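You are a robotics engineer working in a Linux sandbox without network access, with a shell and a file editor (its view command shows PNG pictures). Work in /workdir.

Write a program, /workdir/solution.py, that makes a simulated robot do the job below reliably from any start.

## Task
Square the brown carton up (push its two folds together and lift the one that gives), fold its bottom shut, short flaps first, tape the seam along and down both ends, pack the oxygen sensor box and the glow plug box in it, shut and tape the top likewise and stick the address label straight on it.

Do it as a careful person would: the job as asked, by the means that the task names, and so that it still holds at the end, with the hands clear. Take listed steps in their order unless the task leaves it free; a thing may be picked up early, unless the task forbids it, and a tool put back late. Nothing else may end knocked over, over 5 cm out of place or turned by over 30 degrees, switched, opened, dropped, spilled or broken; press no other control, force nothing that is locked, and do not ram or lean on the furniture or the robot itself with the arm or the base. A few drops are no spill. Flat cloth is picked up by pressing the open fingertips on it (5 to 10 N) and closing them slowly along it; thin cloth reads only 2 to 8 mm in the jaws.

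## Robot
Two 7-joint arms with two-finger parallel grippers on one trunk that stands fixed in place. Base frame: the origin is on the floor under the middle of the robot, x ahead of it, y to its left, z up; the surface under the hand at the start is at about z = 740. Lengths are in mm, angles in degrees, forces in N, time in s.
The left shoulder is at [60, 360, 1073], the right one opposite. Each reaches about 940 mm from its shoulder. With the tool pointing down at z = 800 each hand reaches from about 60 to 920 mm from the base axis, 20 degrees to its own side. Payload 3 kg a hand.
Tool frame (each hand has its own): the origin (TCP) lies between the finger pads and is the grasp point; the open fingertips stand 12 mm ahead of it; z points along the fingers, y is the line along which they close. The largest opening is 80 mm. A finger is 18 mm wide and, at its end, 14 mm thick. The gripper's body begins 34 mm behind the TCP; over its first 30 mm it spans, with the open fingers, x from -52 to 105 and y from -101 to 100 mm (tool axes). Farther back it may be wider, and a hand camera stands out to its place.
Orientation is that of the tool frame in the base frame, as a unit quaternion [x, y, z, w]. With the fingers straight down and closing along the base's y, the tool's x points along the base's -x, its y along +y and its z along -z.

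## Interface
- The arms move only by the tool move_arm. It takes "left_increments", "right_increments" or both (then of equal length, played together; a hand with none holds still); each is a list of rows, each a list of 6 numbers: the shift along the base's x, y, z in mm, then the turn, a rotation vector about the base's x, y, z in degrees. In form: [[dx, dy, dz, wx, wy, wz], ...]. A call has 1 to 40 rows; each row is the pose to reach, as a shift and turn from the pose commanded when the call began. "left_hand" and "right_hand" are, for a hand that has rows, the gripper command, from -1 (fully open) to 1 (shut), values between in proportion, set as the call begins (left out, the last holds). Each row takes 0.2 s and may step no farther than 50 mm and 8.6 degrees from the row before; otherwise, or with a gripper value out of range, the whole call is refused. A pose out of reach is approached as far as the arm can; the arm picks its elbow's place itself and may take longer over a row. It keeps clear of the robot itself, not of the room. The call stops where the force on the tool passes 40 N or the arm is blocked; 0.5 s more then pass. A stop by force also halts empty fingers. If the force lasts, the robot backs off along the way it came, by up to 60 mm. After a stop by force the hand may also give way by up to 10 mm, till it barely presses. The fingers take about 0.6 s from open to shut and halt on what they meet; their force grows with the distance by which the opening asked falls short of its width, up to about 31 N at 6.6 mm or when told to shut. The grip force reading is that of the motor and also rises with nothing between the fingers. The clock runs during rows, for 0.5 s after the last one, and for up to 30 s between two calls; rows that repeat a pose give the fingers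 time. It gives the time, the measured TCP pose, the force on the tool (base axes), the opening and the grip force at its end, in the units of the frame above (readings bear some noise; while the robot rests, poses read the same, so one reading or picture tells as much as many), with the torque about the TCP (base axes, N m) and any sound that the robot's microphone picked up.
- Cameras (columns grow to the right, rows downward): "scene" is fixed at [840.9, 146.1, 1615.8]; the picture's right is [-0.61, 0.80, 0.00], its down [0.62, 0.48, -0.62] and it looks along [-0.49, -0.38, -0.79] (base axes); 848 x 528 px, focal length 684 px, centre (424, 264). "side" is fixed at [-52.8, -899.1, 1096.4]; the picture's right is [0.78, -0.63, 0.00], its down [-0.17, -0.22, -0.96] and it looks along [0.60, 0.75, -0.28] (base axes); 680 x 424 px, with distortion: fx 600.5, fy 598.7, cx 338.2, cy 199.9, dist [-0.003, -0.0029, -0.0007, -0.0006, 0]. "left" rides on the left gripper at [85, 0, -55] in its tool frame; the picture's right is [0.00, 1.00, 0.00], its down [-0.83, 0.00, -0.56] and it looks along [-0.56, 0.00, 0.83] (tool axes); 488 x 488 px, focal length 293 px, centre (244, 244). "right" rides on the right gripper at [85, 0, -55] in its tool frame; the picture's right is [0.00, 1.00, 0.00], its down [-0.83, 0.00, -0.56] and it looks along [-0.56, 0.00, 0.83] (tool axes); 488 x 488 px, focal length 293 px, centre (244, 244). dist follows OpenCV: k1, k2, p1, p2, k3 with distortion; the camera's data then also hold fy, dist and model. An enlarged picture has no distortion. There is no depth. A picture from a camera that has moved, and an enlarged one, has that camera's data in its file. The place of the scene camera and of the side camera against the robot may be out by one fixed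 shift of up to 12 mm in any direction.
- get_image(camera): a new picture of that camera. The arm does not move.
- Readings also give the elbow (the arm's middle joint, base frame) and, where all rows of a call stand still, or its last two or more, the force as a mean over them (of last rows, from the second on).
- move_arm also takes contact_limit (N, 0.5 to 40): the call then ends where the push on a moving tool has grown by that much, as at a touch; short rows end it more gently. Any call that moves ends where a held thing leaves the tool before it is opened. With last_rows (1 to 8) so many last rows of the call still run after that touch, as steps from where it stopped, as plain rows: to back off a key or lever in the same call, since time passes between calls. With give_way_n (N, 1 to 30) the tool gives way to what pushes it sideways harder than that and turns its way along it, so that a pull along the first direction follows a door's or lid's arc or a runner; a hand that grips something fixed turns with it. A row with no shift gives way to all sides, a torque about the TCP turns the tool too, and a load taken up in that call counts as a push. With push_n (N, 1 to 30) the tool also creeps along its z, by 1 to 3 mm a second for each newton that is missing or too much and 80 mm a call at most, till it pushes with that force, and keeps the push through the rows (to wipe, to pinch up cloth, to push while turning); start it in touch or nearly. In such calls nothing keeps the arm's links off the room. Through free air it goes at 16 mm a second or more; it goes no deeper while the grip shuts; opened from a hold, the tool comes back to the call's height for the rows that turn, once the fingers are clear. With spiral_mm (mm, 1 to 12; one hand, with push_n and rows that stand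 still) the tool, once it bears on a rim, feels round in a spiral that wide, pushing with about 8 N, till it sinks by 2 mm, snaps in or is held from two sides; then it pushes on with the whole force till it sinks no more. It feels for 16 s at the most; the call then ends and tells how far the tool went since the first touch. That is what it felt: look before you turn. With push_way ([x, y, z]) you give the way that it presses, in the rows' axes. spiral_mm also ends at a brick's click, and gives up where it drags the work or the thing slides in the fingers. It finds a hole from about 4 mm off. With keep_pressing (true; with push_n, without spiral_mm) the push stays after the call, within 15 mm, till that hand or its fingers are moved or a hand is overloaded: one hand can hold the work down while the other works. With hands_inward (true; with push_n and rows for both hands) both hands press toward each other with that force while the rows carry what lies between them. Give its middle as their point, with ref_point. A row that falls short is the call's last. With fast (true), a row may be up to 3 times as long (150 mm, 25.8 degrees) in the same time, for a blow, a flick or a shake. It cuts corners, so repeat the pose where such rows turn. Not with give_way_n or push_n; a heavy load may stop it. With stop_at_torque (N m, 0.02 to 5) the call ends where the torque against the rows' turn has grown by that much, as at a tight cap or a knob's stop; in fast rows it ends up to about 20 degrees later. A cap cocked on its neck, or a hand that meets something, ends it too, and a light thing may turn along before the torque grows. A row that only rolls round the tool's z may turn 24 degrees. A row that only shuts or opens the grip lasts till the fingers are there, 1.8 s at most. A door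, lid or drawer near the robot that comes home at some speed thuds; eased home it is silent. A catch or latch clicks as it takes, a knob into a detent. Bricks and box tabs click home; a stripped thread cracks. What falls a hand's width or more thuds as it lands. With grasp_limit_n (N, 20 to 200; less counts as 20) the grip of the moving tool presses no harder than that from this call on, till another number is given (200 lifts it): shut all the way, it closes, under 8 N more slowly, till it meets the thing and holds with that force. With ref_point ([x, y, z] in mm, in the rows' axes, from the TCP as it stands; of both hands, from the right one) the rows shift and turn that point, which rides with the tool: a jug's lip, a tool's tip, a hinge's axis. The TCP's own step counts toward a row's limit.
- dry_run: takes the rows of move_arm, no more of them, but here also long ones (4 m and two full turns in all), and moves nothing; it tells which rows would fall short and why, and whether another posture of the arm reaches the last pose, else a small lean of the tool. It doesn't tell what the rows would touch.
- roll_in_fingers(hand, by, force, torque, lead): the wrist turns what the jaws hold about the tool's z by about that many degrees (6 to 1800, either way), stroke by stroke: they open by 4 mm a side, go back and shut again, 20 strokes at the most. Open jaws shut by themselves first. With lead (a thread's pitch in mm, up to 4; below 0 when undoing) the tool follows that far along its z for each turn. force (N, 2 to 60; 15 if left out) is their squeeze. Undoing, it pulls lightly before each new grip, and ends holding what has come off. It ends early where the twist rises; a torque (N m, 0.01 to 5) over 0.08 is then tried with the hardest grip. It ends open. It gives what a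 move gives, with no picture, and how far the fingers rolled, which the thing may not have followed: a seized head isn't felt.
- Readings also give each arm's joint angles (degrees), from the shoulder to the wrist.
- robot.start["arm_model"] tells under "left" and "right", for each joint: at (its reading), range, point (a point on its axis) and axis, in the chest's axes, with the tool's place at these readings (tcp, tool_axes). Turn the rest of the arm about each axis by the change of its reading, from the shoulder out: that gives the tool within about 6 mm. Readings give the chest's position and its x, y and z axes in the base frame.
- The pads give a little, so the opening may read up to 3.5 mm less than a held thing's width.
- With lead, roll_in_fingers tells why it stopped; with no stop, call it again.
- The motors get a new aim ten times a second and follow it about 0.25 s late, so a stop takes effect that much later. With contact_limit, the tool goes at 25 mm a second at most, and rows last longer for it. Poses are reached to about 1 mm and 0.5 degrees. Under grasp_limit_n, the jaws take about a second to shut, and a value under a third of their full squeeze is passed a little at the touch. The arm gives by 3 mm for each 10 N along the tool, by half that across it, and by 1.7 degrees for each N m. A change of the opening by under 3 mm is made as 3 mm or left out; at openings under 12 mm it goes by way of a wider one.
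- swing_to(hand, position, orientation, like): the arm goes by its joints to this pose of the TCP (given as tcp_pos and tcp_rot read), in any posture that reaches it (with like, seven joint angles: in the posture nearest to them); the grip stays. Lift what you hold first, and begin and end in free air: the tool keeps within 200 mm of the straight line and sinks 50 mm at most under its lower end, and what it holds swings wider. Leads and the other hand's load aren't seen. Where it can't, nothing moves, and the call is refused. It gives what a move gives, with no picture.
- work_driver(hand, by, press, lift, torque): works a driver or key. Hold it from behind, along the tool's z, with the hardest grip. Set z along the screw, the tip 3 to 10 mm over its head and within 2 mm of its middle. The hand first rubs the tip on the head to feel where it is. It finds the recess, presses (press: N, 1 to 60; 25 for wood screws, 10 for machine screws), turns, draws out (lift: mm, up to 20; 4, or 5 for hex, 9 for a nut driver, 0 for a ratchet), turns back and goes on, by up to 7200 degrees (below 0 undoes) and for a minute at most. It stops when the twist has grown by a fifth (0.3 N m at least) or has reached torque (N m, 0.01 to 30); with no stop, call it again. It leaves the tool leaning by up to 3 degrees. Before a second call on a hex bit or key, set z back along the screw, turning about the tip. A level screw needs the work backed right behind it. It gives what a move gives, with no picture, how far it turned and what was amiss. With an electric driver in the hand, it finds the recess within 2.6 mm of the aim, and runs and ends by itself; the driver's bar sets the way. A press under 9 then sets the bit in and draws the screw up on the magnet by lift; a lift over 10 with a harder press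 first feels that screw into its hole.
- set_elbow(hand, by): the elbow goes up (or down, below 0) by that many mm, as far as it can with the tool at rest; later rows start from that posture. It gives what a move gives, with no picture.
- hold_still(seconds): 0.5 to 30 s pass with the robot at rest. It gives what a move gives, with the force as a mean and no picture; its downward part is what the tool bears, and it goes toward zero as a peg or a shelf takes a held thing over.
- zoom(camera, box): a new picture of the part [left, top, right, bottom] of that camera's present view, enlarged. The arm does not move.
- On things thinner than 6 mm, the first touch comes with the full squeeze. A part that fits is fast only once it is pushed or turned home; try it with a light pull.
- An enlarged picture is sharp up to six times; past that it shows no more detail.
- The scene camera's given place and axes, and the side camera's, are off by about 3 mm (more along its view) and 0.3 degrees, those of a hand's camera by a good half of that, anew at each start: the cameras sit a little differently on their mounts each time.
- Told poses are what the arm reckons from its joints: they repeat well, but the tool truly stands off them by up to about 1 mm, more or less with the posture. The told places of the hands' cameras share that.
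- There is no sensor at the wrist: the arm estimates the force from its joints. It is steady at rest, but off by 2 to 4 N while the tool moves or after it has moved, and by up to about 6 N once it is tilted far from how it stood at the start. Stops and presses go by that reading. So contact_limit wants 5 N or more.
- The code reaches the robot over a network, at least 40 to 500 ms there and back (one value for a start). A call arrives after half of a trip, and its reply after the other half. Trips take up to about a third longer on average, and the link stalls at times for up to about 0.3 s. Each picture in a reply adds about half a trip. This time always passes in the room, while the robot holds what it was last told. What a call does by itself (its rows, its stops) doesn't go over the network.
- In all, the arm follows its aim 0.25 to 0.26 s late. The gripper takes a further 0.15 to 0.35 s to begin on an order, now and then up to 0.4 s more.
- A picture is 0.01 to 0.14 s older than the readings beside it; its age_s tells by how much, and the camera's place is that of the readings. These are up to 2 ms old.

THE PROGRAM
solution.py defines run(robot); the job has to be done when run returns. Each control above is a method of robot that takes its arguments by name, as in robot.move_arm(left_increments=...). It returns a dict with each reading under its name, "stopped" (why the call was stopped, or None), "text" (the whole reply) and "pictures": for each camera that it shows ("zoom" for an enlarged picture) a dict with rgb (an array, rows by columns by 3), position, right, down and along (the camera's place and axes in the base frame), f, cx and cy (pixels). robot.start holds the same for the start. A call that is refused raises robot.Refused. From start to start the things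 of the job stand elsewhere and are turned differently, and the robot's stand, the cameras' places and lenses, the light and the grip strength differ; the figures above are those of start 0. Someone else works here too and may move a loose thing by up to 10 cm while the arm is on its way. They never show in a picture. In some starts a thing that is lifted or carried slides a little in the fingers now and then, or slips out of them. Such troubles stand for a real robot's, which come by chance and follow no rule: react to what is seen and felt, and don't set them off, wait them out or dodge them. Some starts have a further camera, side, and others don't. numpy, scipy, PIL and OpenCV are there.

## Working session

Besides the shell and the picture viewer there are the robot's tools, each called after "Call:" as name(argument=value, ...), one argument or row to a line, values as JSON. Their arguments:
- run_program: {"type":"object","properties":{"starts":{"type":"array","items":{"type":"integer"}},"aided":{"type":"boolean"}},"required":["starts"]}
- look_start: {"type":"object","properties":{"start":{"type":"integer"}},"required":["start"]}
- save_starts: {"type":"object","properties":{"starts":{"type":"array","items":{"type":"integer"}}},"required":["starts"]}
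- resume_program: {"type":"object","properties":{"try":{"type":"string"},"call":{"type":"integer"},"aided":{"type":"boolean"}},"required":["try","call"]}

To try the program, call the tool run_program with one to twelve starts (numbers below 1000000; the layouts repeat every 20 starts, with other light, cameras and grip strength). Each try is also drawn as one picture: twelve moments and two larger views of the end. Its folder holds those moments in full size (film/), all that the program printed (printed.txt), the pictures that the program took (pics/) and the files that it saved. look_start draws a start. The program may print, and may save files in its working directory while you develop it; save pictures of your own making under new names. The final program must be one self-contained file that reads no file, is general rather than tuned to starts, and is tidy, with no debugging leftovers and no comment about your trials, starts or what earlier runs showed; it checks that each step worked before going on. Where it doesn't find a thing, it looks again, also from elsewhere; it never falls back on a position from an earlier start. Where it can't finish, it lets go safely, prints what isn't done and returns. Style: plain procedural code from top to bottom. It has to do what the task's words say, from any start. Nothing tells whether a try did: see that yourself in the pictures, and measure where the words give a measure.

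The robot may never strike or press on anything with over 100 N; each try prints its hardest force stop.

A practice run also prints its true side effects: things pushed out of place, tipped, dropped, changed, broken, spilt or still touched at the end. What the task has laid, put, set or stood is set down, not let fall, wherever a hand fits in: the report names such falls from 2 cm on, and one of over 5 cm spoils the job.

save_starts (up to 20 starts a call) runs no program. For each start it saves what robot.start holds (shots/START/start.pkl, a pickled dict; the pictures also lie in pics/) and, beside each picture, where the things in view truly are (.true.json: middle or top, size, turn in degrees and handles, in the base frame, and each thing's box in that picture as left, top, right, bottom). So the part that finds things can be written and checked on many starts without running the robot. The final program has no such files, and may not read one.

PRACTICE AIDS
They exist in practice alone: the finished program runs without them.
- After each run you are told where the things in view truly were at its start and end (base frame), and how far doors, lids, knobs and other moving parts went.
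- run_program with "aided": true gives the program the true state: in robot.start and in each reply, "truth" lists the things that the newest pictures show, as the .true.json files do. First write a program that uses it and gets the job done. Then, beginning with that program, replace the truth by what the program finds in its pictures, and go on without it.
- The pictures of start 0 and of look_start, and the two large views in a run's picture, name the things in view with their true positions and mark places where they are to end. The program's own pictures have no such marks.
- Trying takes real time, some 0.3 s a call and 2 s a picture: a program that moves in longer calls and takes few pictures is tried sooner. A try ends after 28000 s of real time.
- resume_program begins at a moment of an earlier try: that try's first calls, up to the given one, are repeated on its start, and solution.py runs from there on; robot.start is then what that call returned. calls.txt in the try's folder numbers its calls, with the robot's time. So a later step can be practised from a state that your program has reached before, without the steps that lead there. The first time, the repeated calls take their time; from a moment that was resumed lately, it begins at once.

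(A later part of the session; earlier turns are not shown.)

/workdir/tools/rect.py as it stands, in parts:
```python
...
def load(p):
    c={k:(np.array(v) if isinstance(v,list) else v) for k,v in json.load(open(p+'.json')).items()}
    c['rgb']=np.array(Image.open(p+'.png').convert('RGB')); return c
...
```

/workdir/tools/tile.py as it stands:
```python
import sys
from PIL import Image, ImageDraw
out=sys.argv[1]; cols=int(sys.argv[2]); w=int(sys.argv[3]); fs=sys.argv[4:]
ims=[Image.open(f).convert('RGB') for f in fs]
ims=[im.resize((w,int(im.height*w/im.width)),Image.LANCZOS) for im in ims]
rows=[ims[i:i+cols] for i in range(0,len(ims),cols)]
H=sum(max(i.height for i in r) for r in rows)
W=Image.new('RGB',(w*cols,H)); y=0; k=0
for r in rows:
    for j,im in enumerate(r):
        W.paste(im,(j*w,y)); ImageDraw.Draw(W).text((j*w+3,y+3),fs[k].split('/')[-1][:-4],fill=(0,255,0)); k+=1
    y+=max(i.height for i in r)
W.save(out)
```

```bash
cd /workdir; ls; cat dev/lib.py; cat dev/common.py dev/sq.py dev/gun.py dev/e6.py; ls runs/014_start3
```

```text
__pycache__
dev
out
pics
runs
shots
solution.py
start0
tools
import json
import numpy as np
from PIL import Image
from scipy.spatial.transform import Rotation as Rot

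np.set_printoptions(precision=1, suppress=True, linewidth=160)
HANDS = ('left', 'right')
X, Y, Z = np.eye(3)
S = {}


def V(*a):
    return np.array(a, float)


def unit(v):
    v = np.asarray(v, float)
    return v / np.linalg.norm(v)


def rot(axis, deg):
    return Rot.from_rotvec(unit(axis) * np.radians(deg)).as_matrix()


def frame(z, x):
    """Tool axes with the fingers along z and the camera side toward x."""
    z = unit(z)
    x = unit(x - np.dot(x, z) * z)
    return np.column_stack([x, np.cross(z, x), z])


def turn_between(A, B):
    return np.degrees(Rot.from_matrix(B @ A.T).as_rotvec())


def measured(hand):
    r = S['last']
    return V(*r[hand + '_tcp_pos']), Rot.from_quat(r[hand + '_tcp_rot']).as_matrix()


def force(hand):
    return V(*S['last'][hand + '_force'])


def begin(robot):
    S['robot'] = robot
    S['last'] = robot.start
    S['n'] = 0
    if 'left_tcp_pos' not in robot.start:
        S['last'] = robot.hold_still(seconds=0.5)
    for h in HANDS:
        S[h] = measured(h)


def move(left=None, right=None, step=35.0, turn=7.0, grip=None, **kw):
    """Go through lists of poses (position, axes); both lists have one length."""
    paths = {h: ([w] if isinstance(w, tuple) else list(w)) for h, w in (('left', left), ('right', right)) if w is not None}
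    fine = {h: [] for h in paths}
    prev = {h: S[h] for h in paths}
    for i in range(len(next(iter(paths.values())))):
        n = 1
        for h in paths:
            p, R = paths[h][i]
            n = max(n, np.linalg.norm(p - prev[h][0]) / step, np.linalg.norm(turn_between(prev[h][1], R)) / turn)
        n = int(np.ceil(n))
        for h in paths:
            (p0, R0), (p, R) = prev[h], paths[h][i]
            w = np.radians(turn_between(R0, R))
            fine[h] += [(p0 + (p - p0) * k / n, Rot.from_rotvec(w * k / n).as_matrix() @ R0) for k in range(1, n + 1)]
            prev[h] = (p, R)
    total = len(next(iter(fine.values())))
    i = 0
    while i < total:
        j = min(total, i + 40)
        for k in range(i + 1, j):
            if any(np.linalg.norm(turn_between(S[h][1], fine[h][k][1])) > 170 for h in fine):
                j = k
                break
        args = dict(kw)
        for h in fine:
            p0, R0 = S[h]
            args[h + '_increments'] = [[round(float(v), 3) for v in (*(p - p0), *turn_between(R0, R))] for p, R in fine[h][i:j]]
            if grip and h in grip:
                args[h + '_hand'] = float(np.clip(1 - grip[h] / 40.0, -1, 1))
        r = S['last'] = S['robot'].move_arm(**args)
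        for h in fine:
            S[h] = fine[h][j - 1]
            if r['stopped'] or 'push_n' in kw or 'give_way_n' in kw:
                S[h] = measured(h)
            elif any(l.startswith(h + ' hand') for l in extra(r)):
                print('  short', h, measured(h)[0], S[h][0], extra(r))
                S[h] = measured(h)
        if r['stopped']:
            print('  stopped:', r['stopped'])
            return r
        i = j
    return r


def go(hand, *poses, opening=None, **kw):
    return move(**{hand: list(poses)}, grip=None if opening is None else {hand: opening}, **kw)


def shift(hand, d, **kw):
    return go(hand, (S[hand][0] + V(*d), S[hand][1]), **kw)


def jaws(hand, opening, **kw):
    return go(hand, S[hand], opening=opening, **kw)


def swing(hand, pose, like=None):
    kw = {} if like is None else {'like': [float(v) for v in like]}
    r = S['last'] = S['robot'].swing_to(hand=hand, position=[float(v) for v in pose[0]], orientation=[float(v) for v in Rot.from_matrix(pose[1]).as_quat()], **kw)
    S[hand] = measured(hand) if r['stopped'] else pose
    if r['stopped']:
        print('  swing stopped', r['stopped'])
    return r


def extra(r):
    skip = ('t:', 'left_', 'right_', 'chest', 'left joints allow', 'right joints allow')
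    return [l for l in r['text'].split('\n') if not l.startswith(skip)]


def snap(cam, name=None, at=None, size=None):
    robot = S['robot']
    if at is None:
        r = robot.get_image(camera=cam)
        pic = r['pictures'][cam]
    else:
        c = camera_now(cam)
        d = V(*at) - c['position']
        zc = d @ c['along']
        u, v = c['cx'] + c['f'] * (d @ c['right']) / zc, c['cy'] + c['f'] * (d @ c['down']) / zc
        h = c['f'] * size / 2 / zc
        W, H = c['W'], c['H']
        box = [max(0, u - h * W / H), max(0, v - h), min(W, u + h * W / H), min(H, v + h)]
        r = robot.zoom(camera=cam, box=[int(b) for b in box])
        pic = r['pictures']['zoom']
    if 'truth' in r:
        S['truth'] = r['truth']
    if name:
        S['n'] += 1
        Image.fromarray(pic['rgb']).save('v%02d_%s.png' % (S['n'], name))
        json.dump({k: np.asarray(v).tolist() for k, v in pic.items() if k != 'rgb'}, open('v%02d_%s.json' % (S['n'], name), 'w'))
    return pic


def camera_now(cam):
    if cam in HANDS:
        p, R = measured(cam)
        return dict(position=p + R @ V(85, 0, -55), right=R @ Y, down=R @ V(-0.8267, 0, -0.5626), along=R @ V(-0.5626, 0, 0.8267), f=292.7, cx=244, cy=244, W=488, H=488)
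    if cam not in S:
        pic = S['robot'].start.get('pictures', {}).get(cam) or S['robot'].get_image(camera=cam)['pictures'][cam]
        S[cam] = dict(pic, W=pic['rgb'].shape[1], H=pic['rgb'].shape[0])
    return S[cam]


def view_pose(target, along, down, dist):
    """The tool pose whose camera looks at target along a direction."""
    a = unit(along)
    d = unit(down - np.dot(down, a) * a)
    C = np.column_stack([np.cross(d, a), d, a])
    T = np.column_stack([Y, V(-0.8267, 0, -0.5626), V(-0.5626, 0, 0.8267)])
    R = Rot.from_matrix(C @ T.T).as_matrix()
    return V(*target) - a * dist - R @ V(85, 0, -55), R


def truth(name=None):
    t = {x['name']: x for x in (S['last'].get('truth') or S.get('truth') or [])}
    return t if name is None else t.get(name)


def report(tag, hands=HANDS):
    r = S['last']
    s = '%s t=%.0f' % (tag, r['t'])
    for h in hands:
        s += ' | %s p%s F%s o%.1f' % (h[0], V(*r[h + '_tcp_pos']).round(0), force(h), r[h + '_opening'])
    e = extra(r)
    print(s, e if e else '')


def carton_state():
    t = truth()
    s = ''
    if 'brown carton' in t:
        c = t['brown carton']
        s += 'c%s yaw%s tilt%s ' % (c['centre'], c['yaw'], c['tilt'])
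    for n, x in sorted(t.items()):
        if 'now' in x:
            s += '%s=%.0f ' % (''.join(w[0] for w in n.split()[2:]), x['now'])
    print('   ', s)


DOWN = frame(-Z, -X)
def ang():
    t=truth()
    for n in ('brown carton left wall','brown carton right wall'):
        if n in t: return t[n]['now']
    return 180-t['brown carton back wall']['now']
def line(tag):
    c=truth('brown carton') or {}
    print(tag,'Fl',force('left'),'Fr',force('right'),'a',ang(),c.get('centre'),c.get('tilt'),c.get('yaw'))
def wait(s):
    S['last']=S['robot'].hold_still(seconds=s)
def sq_left(O,s,a,tau,inward):
    ar=np.radians(a); t=np.radians(tau)
    n=V(-np.sin(ar),np.cos(ar))
    zt=-1.5
    sl=-3.5*np.sin(ar)
    for bx,bz in ((43,58),(43,93)):
        b=V(bx*np.cos(t)-bz*np.sin(t),bx*np.sin(t)+bz*np.cos(t))
        if a>30: sl=min(sl,((zt+18*np.sin(t)+b[1])*n[1]-3.5)/-n[0]-b[0])
    RL=frame(-Z*np.cos(t)+s*np.sin(t),-s)
    return O+s*(sl+inward)+Z*(zt+18*np.sin(t))-RL@V(-9,0,12),RL
def sq_right(O,s,a,tau,inward,down):
    ar=np.radians(a); t=np.radians(tau)
    H=V(240+170*np.cos(ar),170*np.sin(ar))
    out=V(np.cos(t),np.sin(t)); f=V(np.sin(t),-np.cos(t)); n=V(np.sin(ar),-np.cos(ar))
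    lam=max(3.5*n@out,3.5*out[1])
    if a>90: lam=max(lam,(3.5-7.4*f@n)/(out@n))
    T=H+7.4*f+(lam-inward)*out
    RR=frame(s*f[0]+Z*f[1],s)
    return O+s*T[0]+Z*(T[1]-down)-RR@V(-9,0,12),RR
def sq_poses(O,s,a,gap=0):
    pre=np.interp(a,[2,8,20,40],[6,6,3,0.7])-gap
    O=O+s*np.interp(a,[15,85],[0,150])
    return (sq_left(O,s,a,np.interp(a,[45,75],[0,12]),pre),
            sq_right(O,s,a,np.interp(a,[25,85],[0,32]),pre,np.interp(a,[70,95],[0,2.0])))
def gun_pose(roller, a, phi, G):
    """Tool pose for the roller's middle at a point; a = roll axis (away from hand), phi = lean of handle toward travel."""
    trav=np.cross(Z,a)
    u=-Z*np.cos(np.radians(phi))-trav*np.sin(np.radians(phi))
    w=-a; v=np.cross(w,u)
    Rg=np.column_stack([u,v,w])
    pg,Rt=G
    return roller+Rg@(pg-V(141.5,-50.5,0)),Rg@Rt
def names():
    print([ (n,t.get('centre'),t.get('size')) for n,t in truth().items() if 'carton' not in n and 'box' not in n and 'label' not in n and 'leaf' not in n])
def run(robot):
    begin(robot)
    G=(V(-55,-16.5,0),frame(-Z,-X))
    RL=frame(V(0,-0.42,-0.9),Y)
    go('left',(V(500,-150,900),RL),(V(500,-150,790),RL),opening=80)
    shift('left',(0,0,-40),contact_limit=10); report('hold')
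    shift('left',(0,0,-2))
    snap('left','0',at=(520,-330,790),size=240)
    go('right',gun_pose(V(570,-330,780),Y,20,G)); wait(1); report('pre')
    shift('right',(0,0,-25),contact_limit=6); report('touch'); names()
    z=measured('right')[0][2]-gun_pose(V(570,-330,0),Y,20,G)[0][2]; print(z)
    snap('left','1',at=(520,-330,790),size=240)
    for x in (560,540,500,450):
        go('right',gun_pose(V(x,-330,z-2),Y,20,G),step=5); report('x%d'%x,['right'])
    snap('left','2',at=(520,-330,790),size=240); names()
    for dz in (5,15,30):
        go('right',gun_pose(V(450,-330,z+dz),Y,20,G),step=5); report('dz%d'%dz,['right'])
    snap('left','3',at=(500,-330,790),size=240); names()
    go('right',gun_pose(V(420,-330,z+60),Y,20,G),step=5); report('more',['right'])
    snap('left','4',at=(490,-330,790),size=240); names()
    go('right',gun_pose(V(420,-330,z+60),Y,-40,G),step=5); report('tilt',['right'])
    snap('left','5',at=(490,-330,790),size=240); names()
calls.txt
film
film.png
pics
printed.txt
solution.py
v01_0.json
v01_0.png
v02_1.json
v02_1.png
v03_2.json
v03_2.png
v04_3.json
v04_3.png
v05_4.json
v05_4.png
v06_5.json
v06_5.png
```

View /workdir/start0/pics/000_scene.png

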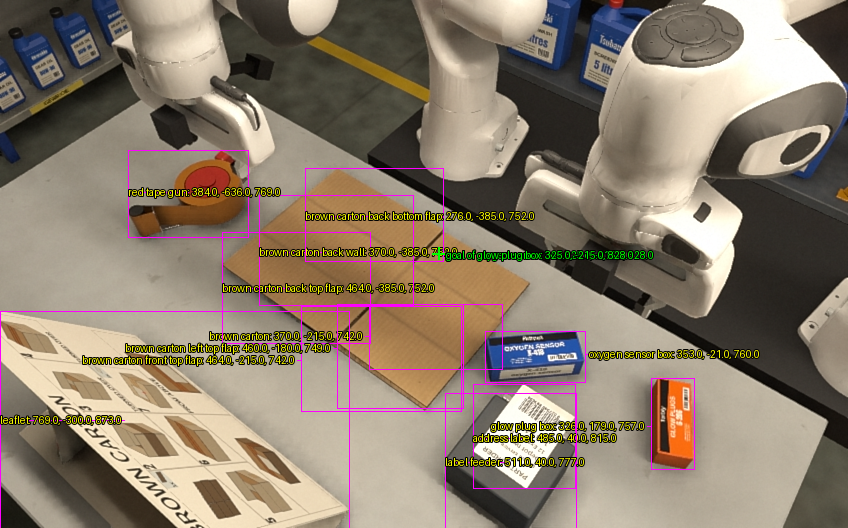

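```bash
cd /workdir; python3 tools/tile.py out/t.png 3 488 runs/014_start3/v0*.png; cat runs/014_start3/printed.txt | cut -c1-250
```

```text
  stopped: stopped in row 2 (left hand): the force on the tool changed by as much as was asked; the commanded pose now lies on the row's line, as far along as the tool got
hold t=37 | l p[ 500. -150.  766.] F[0.5 0.4 0.7] o80.0 | r p[ 535. -330. 1046.] F[-1.   1.2 -3.2] o22.0 ["stopped in row 2 (left hand): the force on the tool changed by as much as was asked; the commanded pose now lies on the row's line, as far alon
pre t=42 | l p[ 500. -151.  766.] F[-0.1  0.8  4.4] o80.0 | r p[ 535. -330.  977.] F[-2.4 -0.5 -5.6] o22.0 
  stopped: stopped in row 1 (right hand): the force on the tool changed by as much as was asked; the commanded pose now lies on the row's line, as far along as the tool got
touch t=44 | l p[ 500. -151.  766.] F[0.  0.1 1. ] o80.0 | r p[ 535. -330.  961.] F[-2.   0.8 -1.8] o22.0 ["stopped in row 1 (right hand): the force on the tool changed by as much as was asked; the commanded pose now lies on the row's line, as far al
[('red tape gun', [570.0, -330.0, 915.0], [307.0, 125.0, 58.0])]
764.7217151424962
x560 t=46 | r p[ 525. -330.  961.] F[-0.6  1.6  1.8] o22.0 
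x540 t=48 | r p[ 505. -330.  961.] F[-1.   1.5  3.7] o22.0 
x500 t=50 | r p[ 465. -330.  961.] F[0.4 0.1 5.9] o22.0 
x450 t=53 | r p[ 415. -329.  961.] F[-0.7  0.3  3.8] o22.0 
[('red tape gun', [450.0, -329.0, 915.0], [307.0, 125.0, 58.0])]
dz5 t=55 | r p[ 414. -329.  965.] F[-2.4 -0.8 -5.1] o22.0 
dz15 t=56 | r p[ 414. -329.  976.] F[-1.3  1.1 -5.6] o22.0 
dz30 t=58 | r p[ 415. -329.  991.] F[-1.2  2.2 -4.5] o22.0 
[('red tape gun', [449.0, -329.0, 945.0], [307.0, 125.0, 58.0])]
more t=61 | r p[ 385. -329. 1021.] F[-0.3  0.2 -5.1] o22.0 
[('red tape gun', [420.0, -329.0, 975.0], [307.0, 125.0, 58.0])]
tilt t=71 | r p[ 572. -330.  953.] F[-2.1  2.2 -4.1] o22.0 
[('red tape gun', [550.0, -330.0, 899.0], [307.0, 125.0, 58.0])]
```

View /workdir/out/t.png

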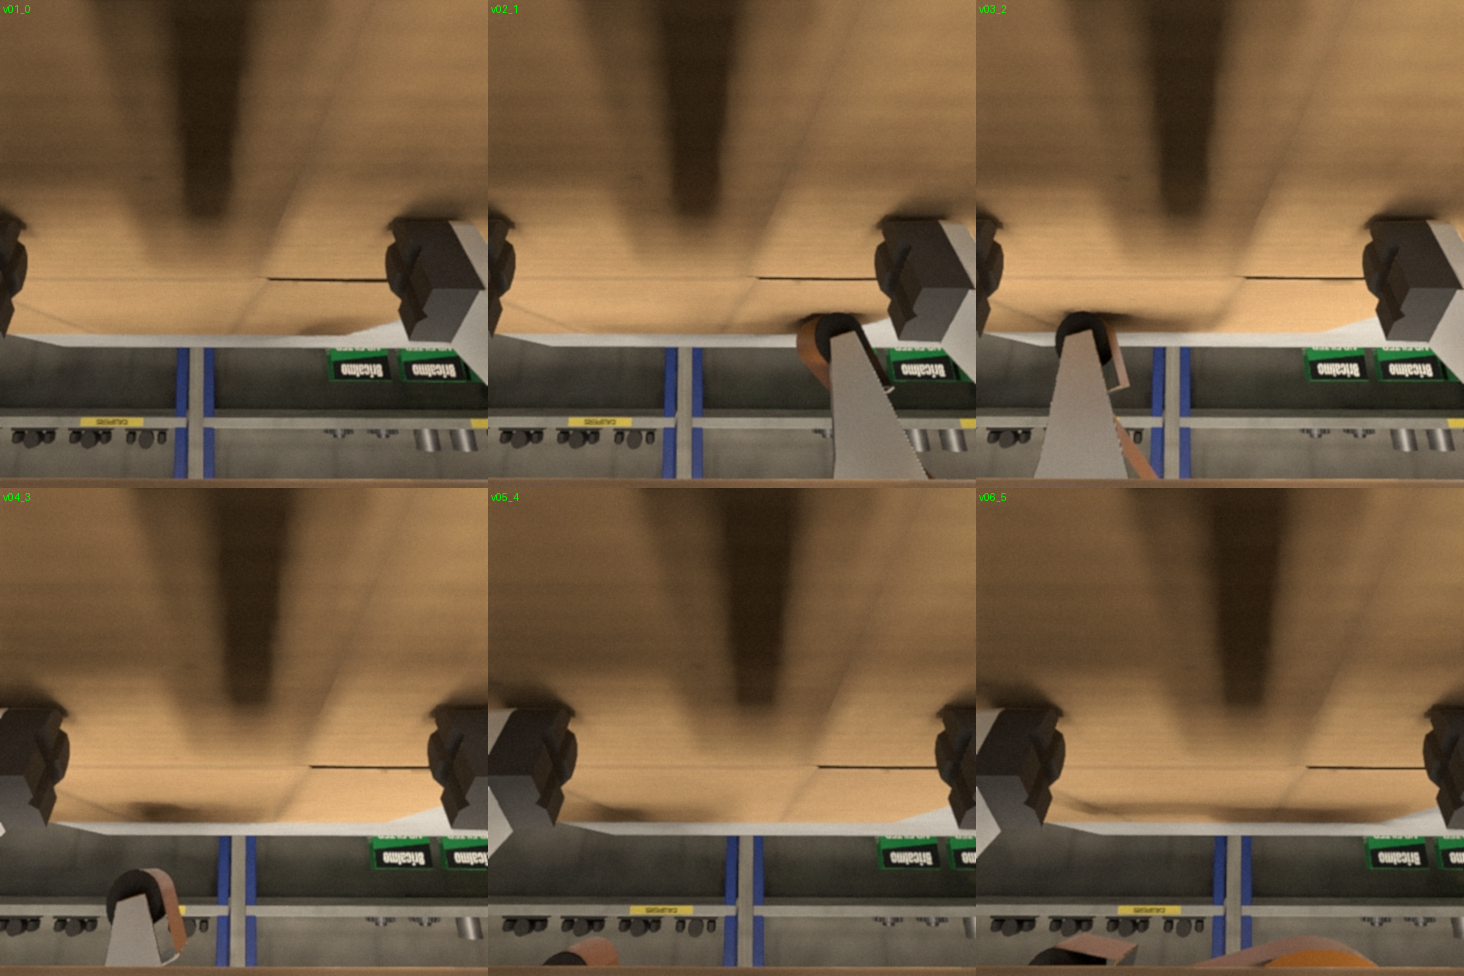

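```bash
cd /workdir; ls -t out | head -40; ls runs; cat shots/0/pics/*scene*.true.json | python3 -c "
import json,sys
d=json.load(sys.stdin)
for x in (d if isinstance(d,list) else d.get('things',d)): print(x)
" | cut -c1-600
```

```text
t.png
scenes1.png
scenes0.png
002_start0
003_start1
004_start0
005_start4
006_start4
007_start4
008_start4
009_start4
010_start4
011_start4
012_start4
013_start3
014_start3
{'name': 'brown carton', 'centre': [370.0, -215.0, 742.0], 'size': [240.0, 101.0, 4.0], 'yaw': -90.0, 'tilt': 0, 'foot_top_z': [740.0, 743.0], 'box': [369, 304, 502, 369]}
{'name': 'oxygen sensor box', 'centre': [353.0, -21.0, 760.0], 'size': [130.0, 50.0, 40.0], 'yaw': 133.0, 'tilt': 0, 'foot_top_z': [740.0, 780.0], 'box': [485, 331, 585, 382]}
{'name': 'brown carton inside', 'top': [325.0, -215.0, 828.0], 'size': [228.0, 158.0], 'yaw': -90.0}
{'name': 'glow plug box', 'centre': [326.0, 179.0, 757.0], 'size': [110.0, 45.0, 35.0], 'yaw': -155.0, 'tilt': 0, 'foot_top_z': [740.0, 775.0], 'box': [651, 378, 694, 469]}
{'name': 'address label', 'centre': [485.0, 40.0, 815.0], 'size': [76.0, 114.0, 0.0], 'yaw': -90.0, 'tilt': 0, 'foot_top_z': [814.0, 816.0], 'box': [473, 384, 575, 488]}
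{'name': 'brown carton back top flap', 'centre': [464.0, -385.0, 752.0], 'handles': [[499.0, -385.0, 752.0]], 'moves': 'turns', 'axis': [0.0, 1.0, 0.0], 'pivot': [421.0, -385.0, 752.0], 'now': 0.0, 'shut_open': [90.0, 0.0], 'box': [222, 232, 370, 343]}
{'name': 'brown carton right top flap', 'centre': [460.0, -420.0, 745.0], 'handles': [[495.0, -420.0, 745.0]], 'moves': 'turns', 'axis': [0.0, -1.0, 0.03], 'pivot': [417.0, -420.0, 745.0], 'now': -0.0, 'shut_open': [90.0, 0.0]}
{'name': 'label feeder', 'centre': [511.0, 40.0, 777.0], 'size': [120.0, 118.0, 75.0], 'yaw': -90.0, 'tilt': 0, 'foot_top_z': [740.0, 815.0], 'box': [445, 393, 576, 528]}
{'name': 'brown carton back wall', 'centre': [370.0, -385.0, 752.0], 'moves': 'turns', 'axis': [-1.0, 0.0, 0.0], 'pivot': [370.0, -505.0, 750.0], 'now': 178.0, 'shut_open': [90.0, 0.0], 'box': [259, 195, 413, 305]}
{'name': 'brown carton right wall', 'centre': [370.0, -420.0, 745.0], 'moves': 'turns', 'axis': [-1.0, 0.0, 0.0], 'pivot': [370.0, -335.0, 743.0], 'now': 2.0, 'shut_open': [90.0, 0.0]}
{'name': 'red tape gun', 'centre': [384.0, -636.0, 769.0], 'size': [307.0, 125.0, 58.0], 'yaw': 10.0, 'tilt': 0, 'foot_top_z': [740.0, 798.0], 'handles': [[295.0, -669.0, 769.0]], 'box': [128, 150, 248, 237]}
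{'name': 'leaflet', 'centre': [769.0, -300.0, 873.0], 'size': [420.0, 193.0, 265.0], 'yaw': -90.0, 'tilt': 0, 'foot_top_z': [740.0, 1005.0], 'box': [0, 311, 349, 528]}
{'name': 'brown carton front top flap', 'centre': [464.0, -215.0, 742.0], 'handles': [[499.0, -215.0, 742.0]], 'moves': 'turns', 'axis': [0.0, -1.0, 0.0], 'pivot': [421.0, -215.0, 742.0], 'now': 0.0, 'shut_open': [90.0, 0.0], 'box': [301, 306, 461, 411]}
{'name': 'brown carton back bottom flap', 'centre': [276.0, -385.0, 752.0], 'handles': [[242.0, -424.0, 752.0]], 'moves': 'turns', 'axis': [0.0, -1.0, 0.0], 'pivot': [319.0, -385.0, 752.0], 'now': 0.0, 'shut_open': [90.0, 0.0], 'box': [305, 168, 443, 261]}
{'name': 'brown carton right bottom flap', 'centre': [280.0, -420.0, 745.0], 'handles': [[245.0, -393.0, 744.0]], 'moves': 'turns', 'axis': [0.0, 1.0, -0.03], 'pivot': [323.0, -420.0, 745.0], 'now': -0.0, 'shut_open': [90.0, 0.0]}
{'name': 'brown carton left top flap', 'centre': [460.0, -180.0, 749.0], 'handles': [[495.0, -180.0, 749.0]], 'moves': 'turns', 'axis': [0.0, 1.0, -0.03], 'pivot': [417.0, -180.0, 749.0], 'now': 0.0, 'shut_open': [90.0, 0.0], 'box': [337, 304, 463, 408]}
```

```bash
cd /workdir; ls runs/002_start0 runs/003_start1 runs/004_start0; cat tools/rect.py; cat dev/e5.py; cat dev/e4.py
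```

```text
runs/002_start0:
calls.txt
carton_side.png
feeder_side.png
film
film.png
gun_scene.png
gun_side.png
gun_top.png
gun_top_zoom.png
leaflet.png
pics
printed.txt
solution.py

runs/003_start1:
calls.txt
film
film.png
l1.png
l2.png
l3.png
l4.png
pics
printed.txt
solution.py

runs/004_start0:
calls.txt
film
film.png
pics
printed.txt
solution.py
v01_whole.json
v01_whole.png
v02_nose.json
v02_nose.png
v03_nose_l.json
v03_nose_l.png
v04_nose_r.json
v04_nose_r.png
v05_whole_r.json
v05_whole_r.png
v06_handle.json
v06_handle.png
import json, numpy as np, cv2
from PIL import Image
def load(p):
    c={k:(np.array(v) if isinstance(v,list) else v) for k,v in json.load(open(p+'.json')).items()}
    c['rgb']=np.array(Image.open(p+'.png').convert('RGB')); return c
def proj(c,P):
    d=np.asarray(P,float)-c['position']; z=d@c['along']
    return np.stack([c['cx']+c['f']*(d@c['right'])/z, c['cy']+c.get('fy',c['f'])*(d@c['down'])/z],-1)
def back(c,uv,z):
    d=c['along']+c['right']*(uv[0]-c['cx'])/c['f']+c['down']*(uv[1]-c['cy'])/c.get('fy',c['f'])
    return c['position']+d*(z-c['position'][2])/d[2]
def rectify(c,o,a,b,ra,rb,s,grid=10):
    A,B=np.meshgrid(np.arange(ra[0],ra[1],1/s),np.arange(rb[1],rb[0],-1/s))
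    P=np.asarray(o,float)+A[...,None]*a+B[...,None]*b
    uv=proj(c,P).astype(np.float32)-0.5
    im=cv2.remap(c['rgb'],uv[...,0],uv[...,1],cv2.INTER_CUBIC)
    if grid:
        ov=im.copy()
        for x in range(int(np.ceil(ra[0]/grid))*grid,int(ra[1]),grid):
            cv2.line(ov,(int((x-ra[0])*s),0),(int((x-ra[0])*s),9999),(0,255,255) if x%(5*grid) else (0,255,0),1)
            if x%(2*grid)==0: cv2.putText(im,str(x),(int((x-ra[0])*s)+2,12),0,0.4,(255,255,0)); cv2.putText(ov,str(x),(int((x-ra[0])*s)+2,12),0,0.4,(255,255,0))
        for y in range(int(np.ceil(rb[0]/grid))*grid,int(rb[1]),grid):
            cv2.line(ov,(0,int((rb[1]-y)*s)),(9999,int((rb[1]-y)*s)),(0,255,255) if y%(5*grid) else (0,255,0),1)
            if y%(2*grid)==0: cv2.putText(im,str(y),(2,int((rb[1]-y)*s)-2),0,0.4,(255,255,0)); cv2.putText(ov,str(y),(2,int((rb[1]-y)*s)-2),0,0.4,(255,255,0))
        im=cv2.addWeighted(im,0.7,ov,0.3,0)
    return im
def run(robot):
    begin(robot)
    g=V(484,-586,769); Rg=rot(Z,10)
    G=(V(-55,-16.5,0),frame(-Z,-X))
    p=g+Rg@G[0]; R=Rg@G[1]
    wait(1); report('0')
    go('right',(p+100*Z,R),opening=60); wait(1); report('above',['right'])
    go('right',(p,R),step=15)
    jaws('right',0); wait(1); report('grip',['right']); print(S['last']['right_gripper_force'])
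    go('right',(p+60*Z,R),step=10); wait(1); report('lift',['right']); print(S['last']['right_wrist_torque'],truth('red tape gun'))
    snap('scene','lift',at=p+V(60,0,50),size=350); print(truth('red tape gun'))
    go('right',(p+V(50,100,250),R),step=20)
    P=gun_pose(V(570,-330,850),Y,20,G)
    go('right',(P[0],rot(Z,-90)@G[1]),P); wait(1); report('up',['right']); print(S['last']['right_joint angles'])
    snap('scene','up',at=V(550,-330,900),size=450); print(truth('red tape gun'))
    go('left',view_pose(V(520,-330,820),V(0,-1,-0.3),-Z,330)); report('l')
    snap('left','up')
def run(robot):
    begin(robot)
    s=-Y; O=V(370,-45,743.5)
    S['left'],S['right']=sq_poses(O,s,98)
    O=O+s*150
    P=lambda a,d: sq_right(O,s,a,32,0.7,d)
    go('right',P(98,5)); line('press')
    shift('left',(0,30,10)); line('lo')
    prev=98
    for a in (110,):
        go('right',*[P(b,5) for b in np.linspace(prev,a,7)[1:]],step=8); line('a%d'%a); prev=a
    shift('left',(0,100,200)); line('lo')
    for a in (125,140,150):
        go('right',*[P(b,3) for b in np.linspace(prev,a,7)[1:]],step=8); line('a%d'%a); prev=a
    snap('scene','a',at=(370,-300,800),size=450)
    wait(1)
    for a in (135,120,110,100,90,80):
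        go('right',*[P(b,-2 if a<125 else 1) for b in np.linspace(prev,a,4)[1:]],step=8); line('b%d'%a); prev=a
    shift('right',(0,-30,50)); line('off')
    wait(20); line('20s')
    snap('scene','rel',at=(370,-300,800),size=450)
```

View /workdir/runs/002_start0/leaflet.png

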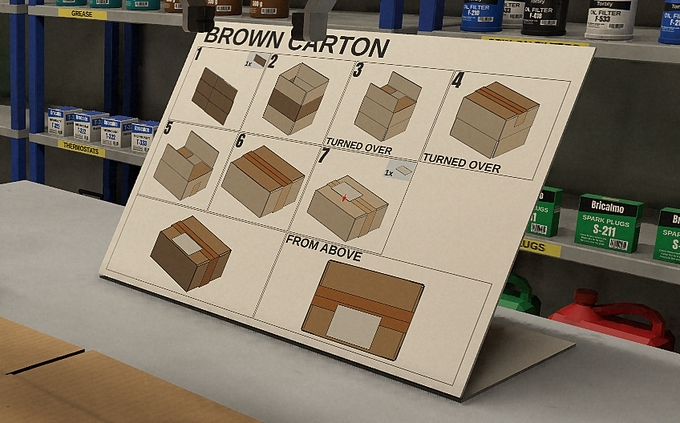

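```bash
cd /workdir; python3 tools/tile.py out/t.png 3 488 runs/004_start0/v0*.png; python3 tools/tile.py out/t2.png 2 700 runs/003_start1/l*.png
```

```text
(no output)
```

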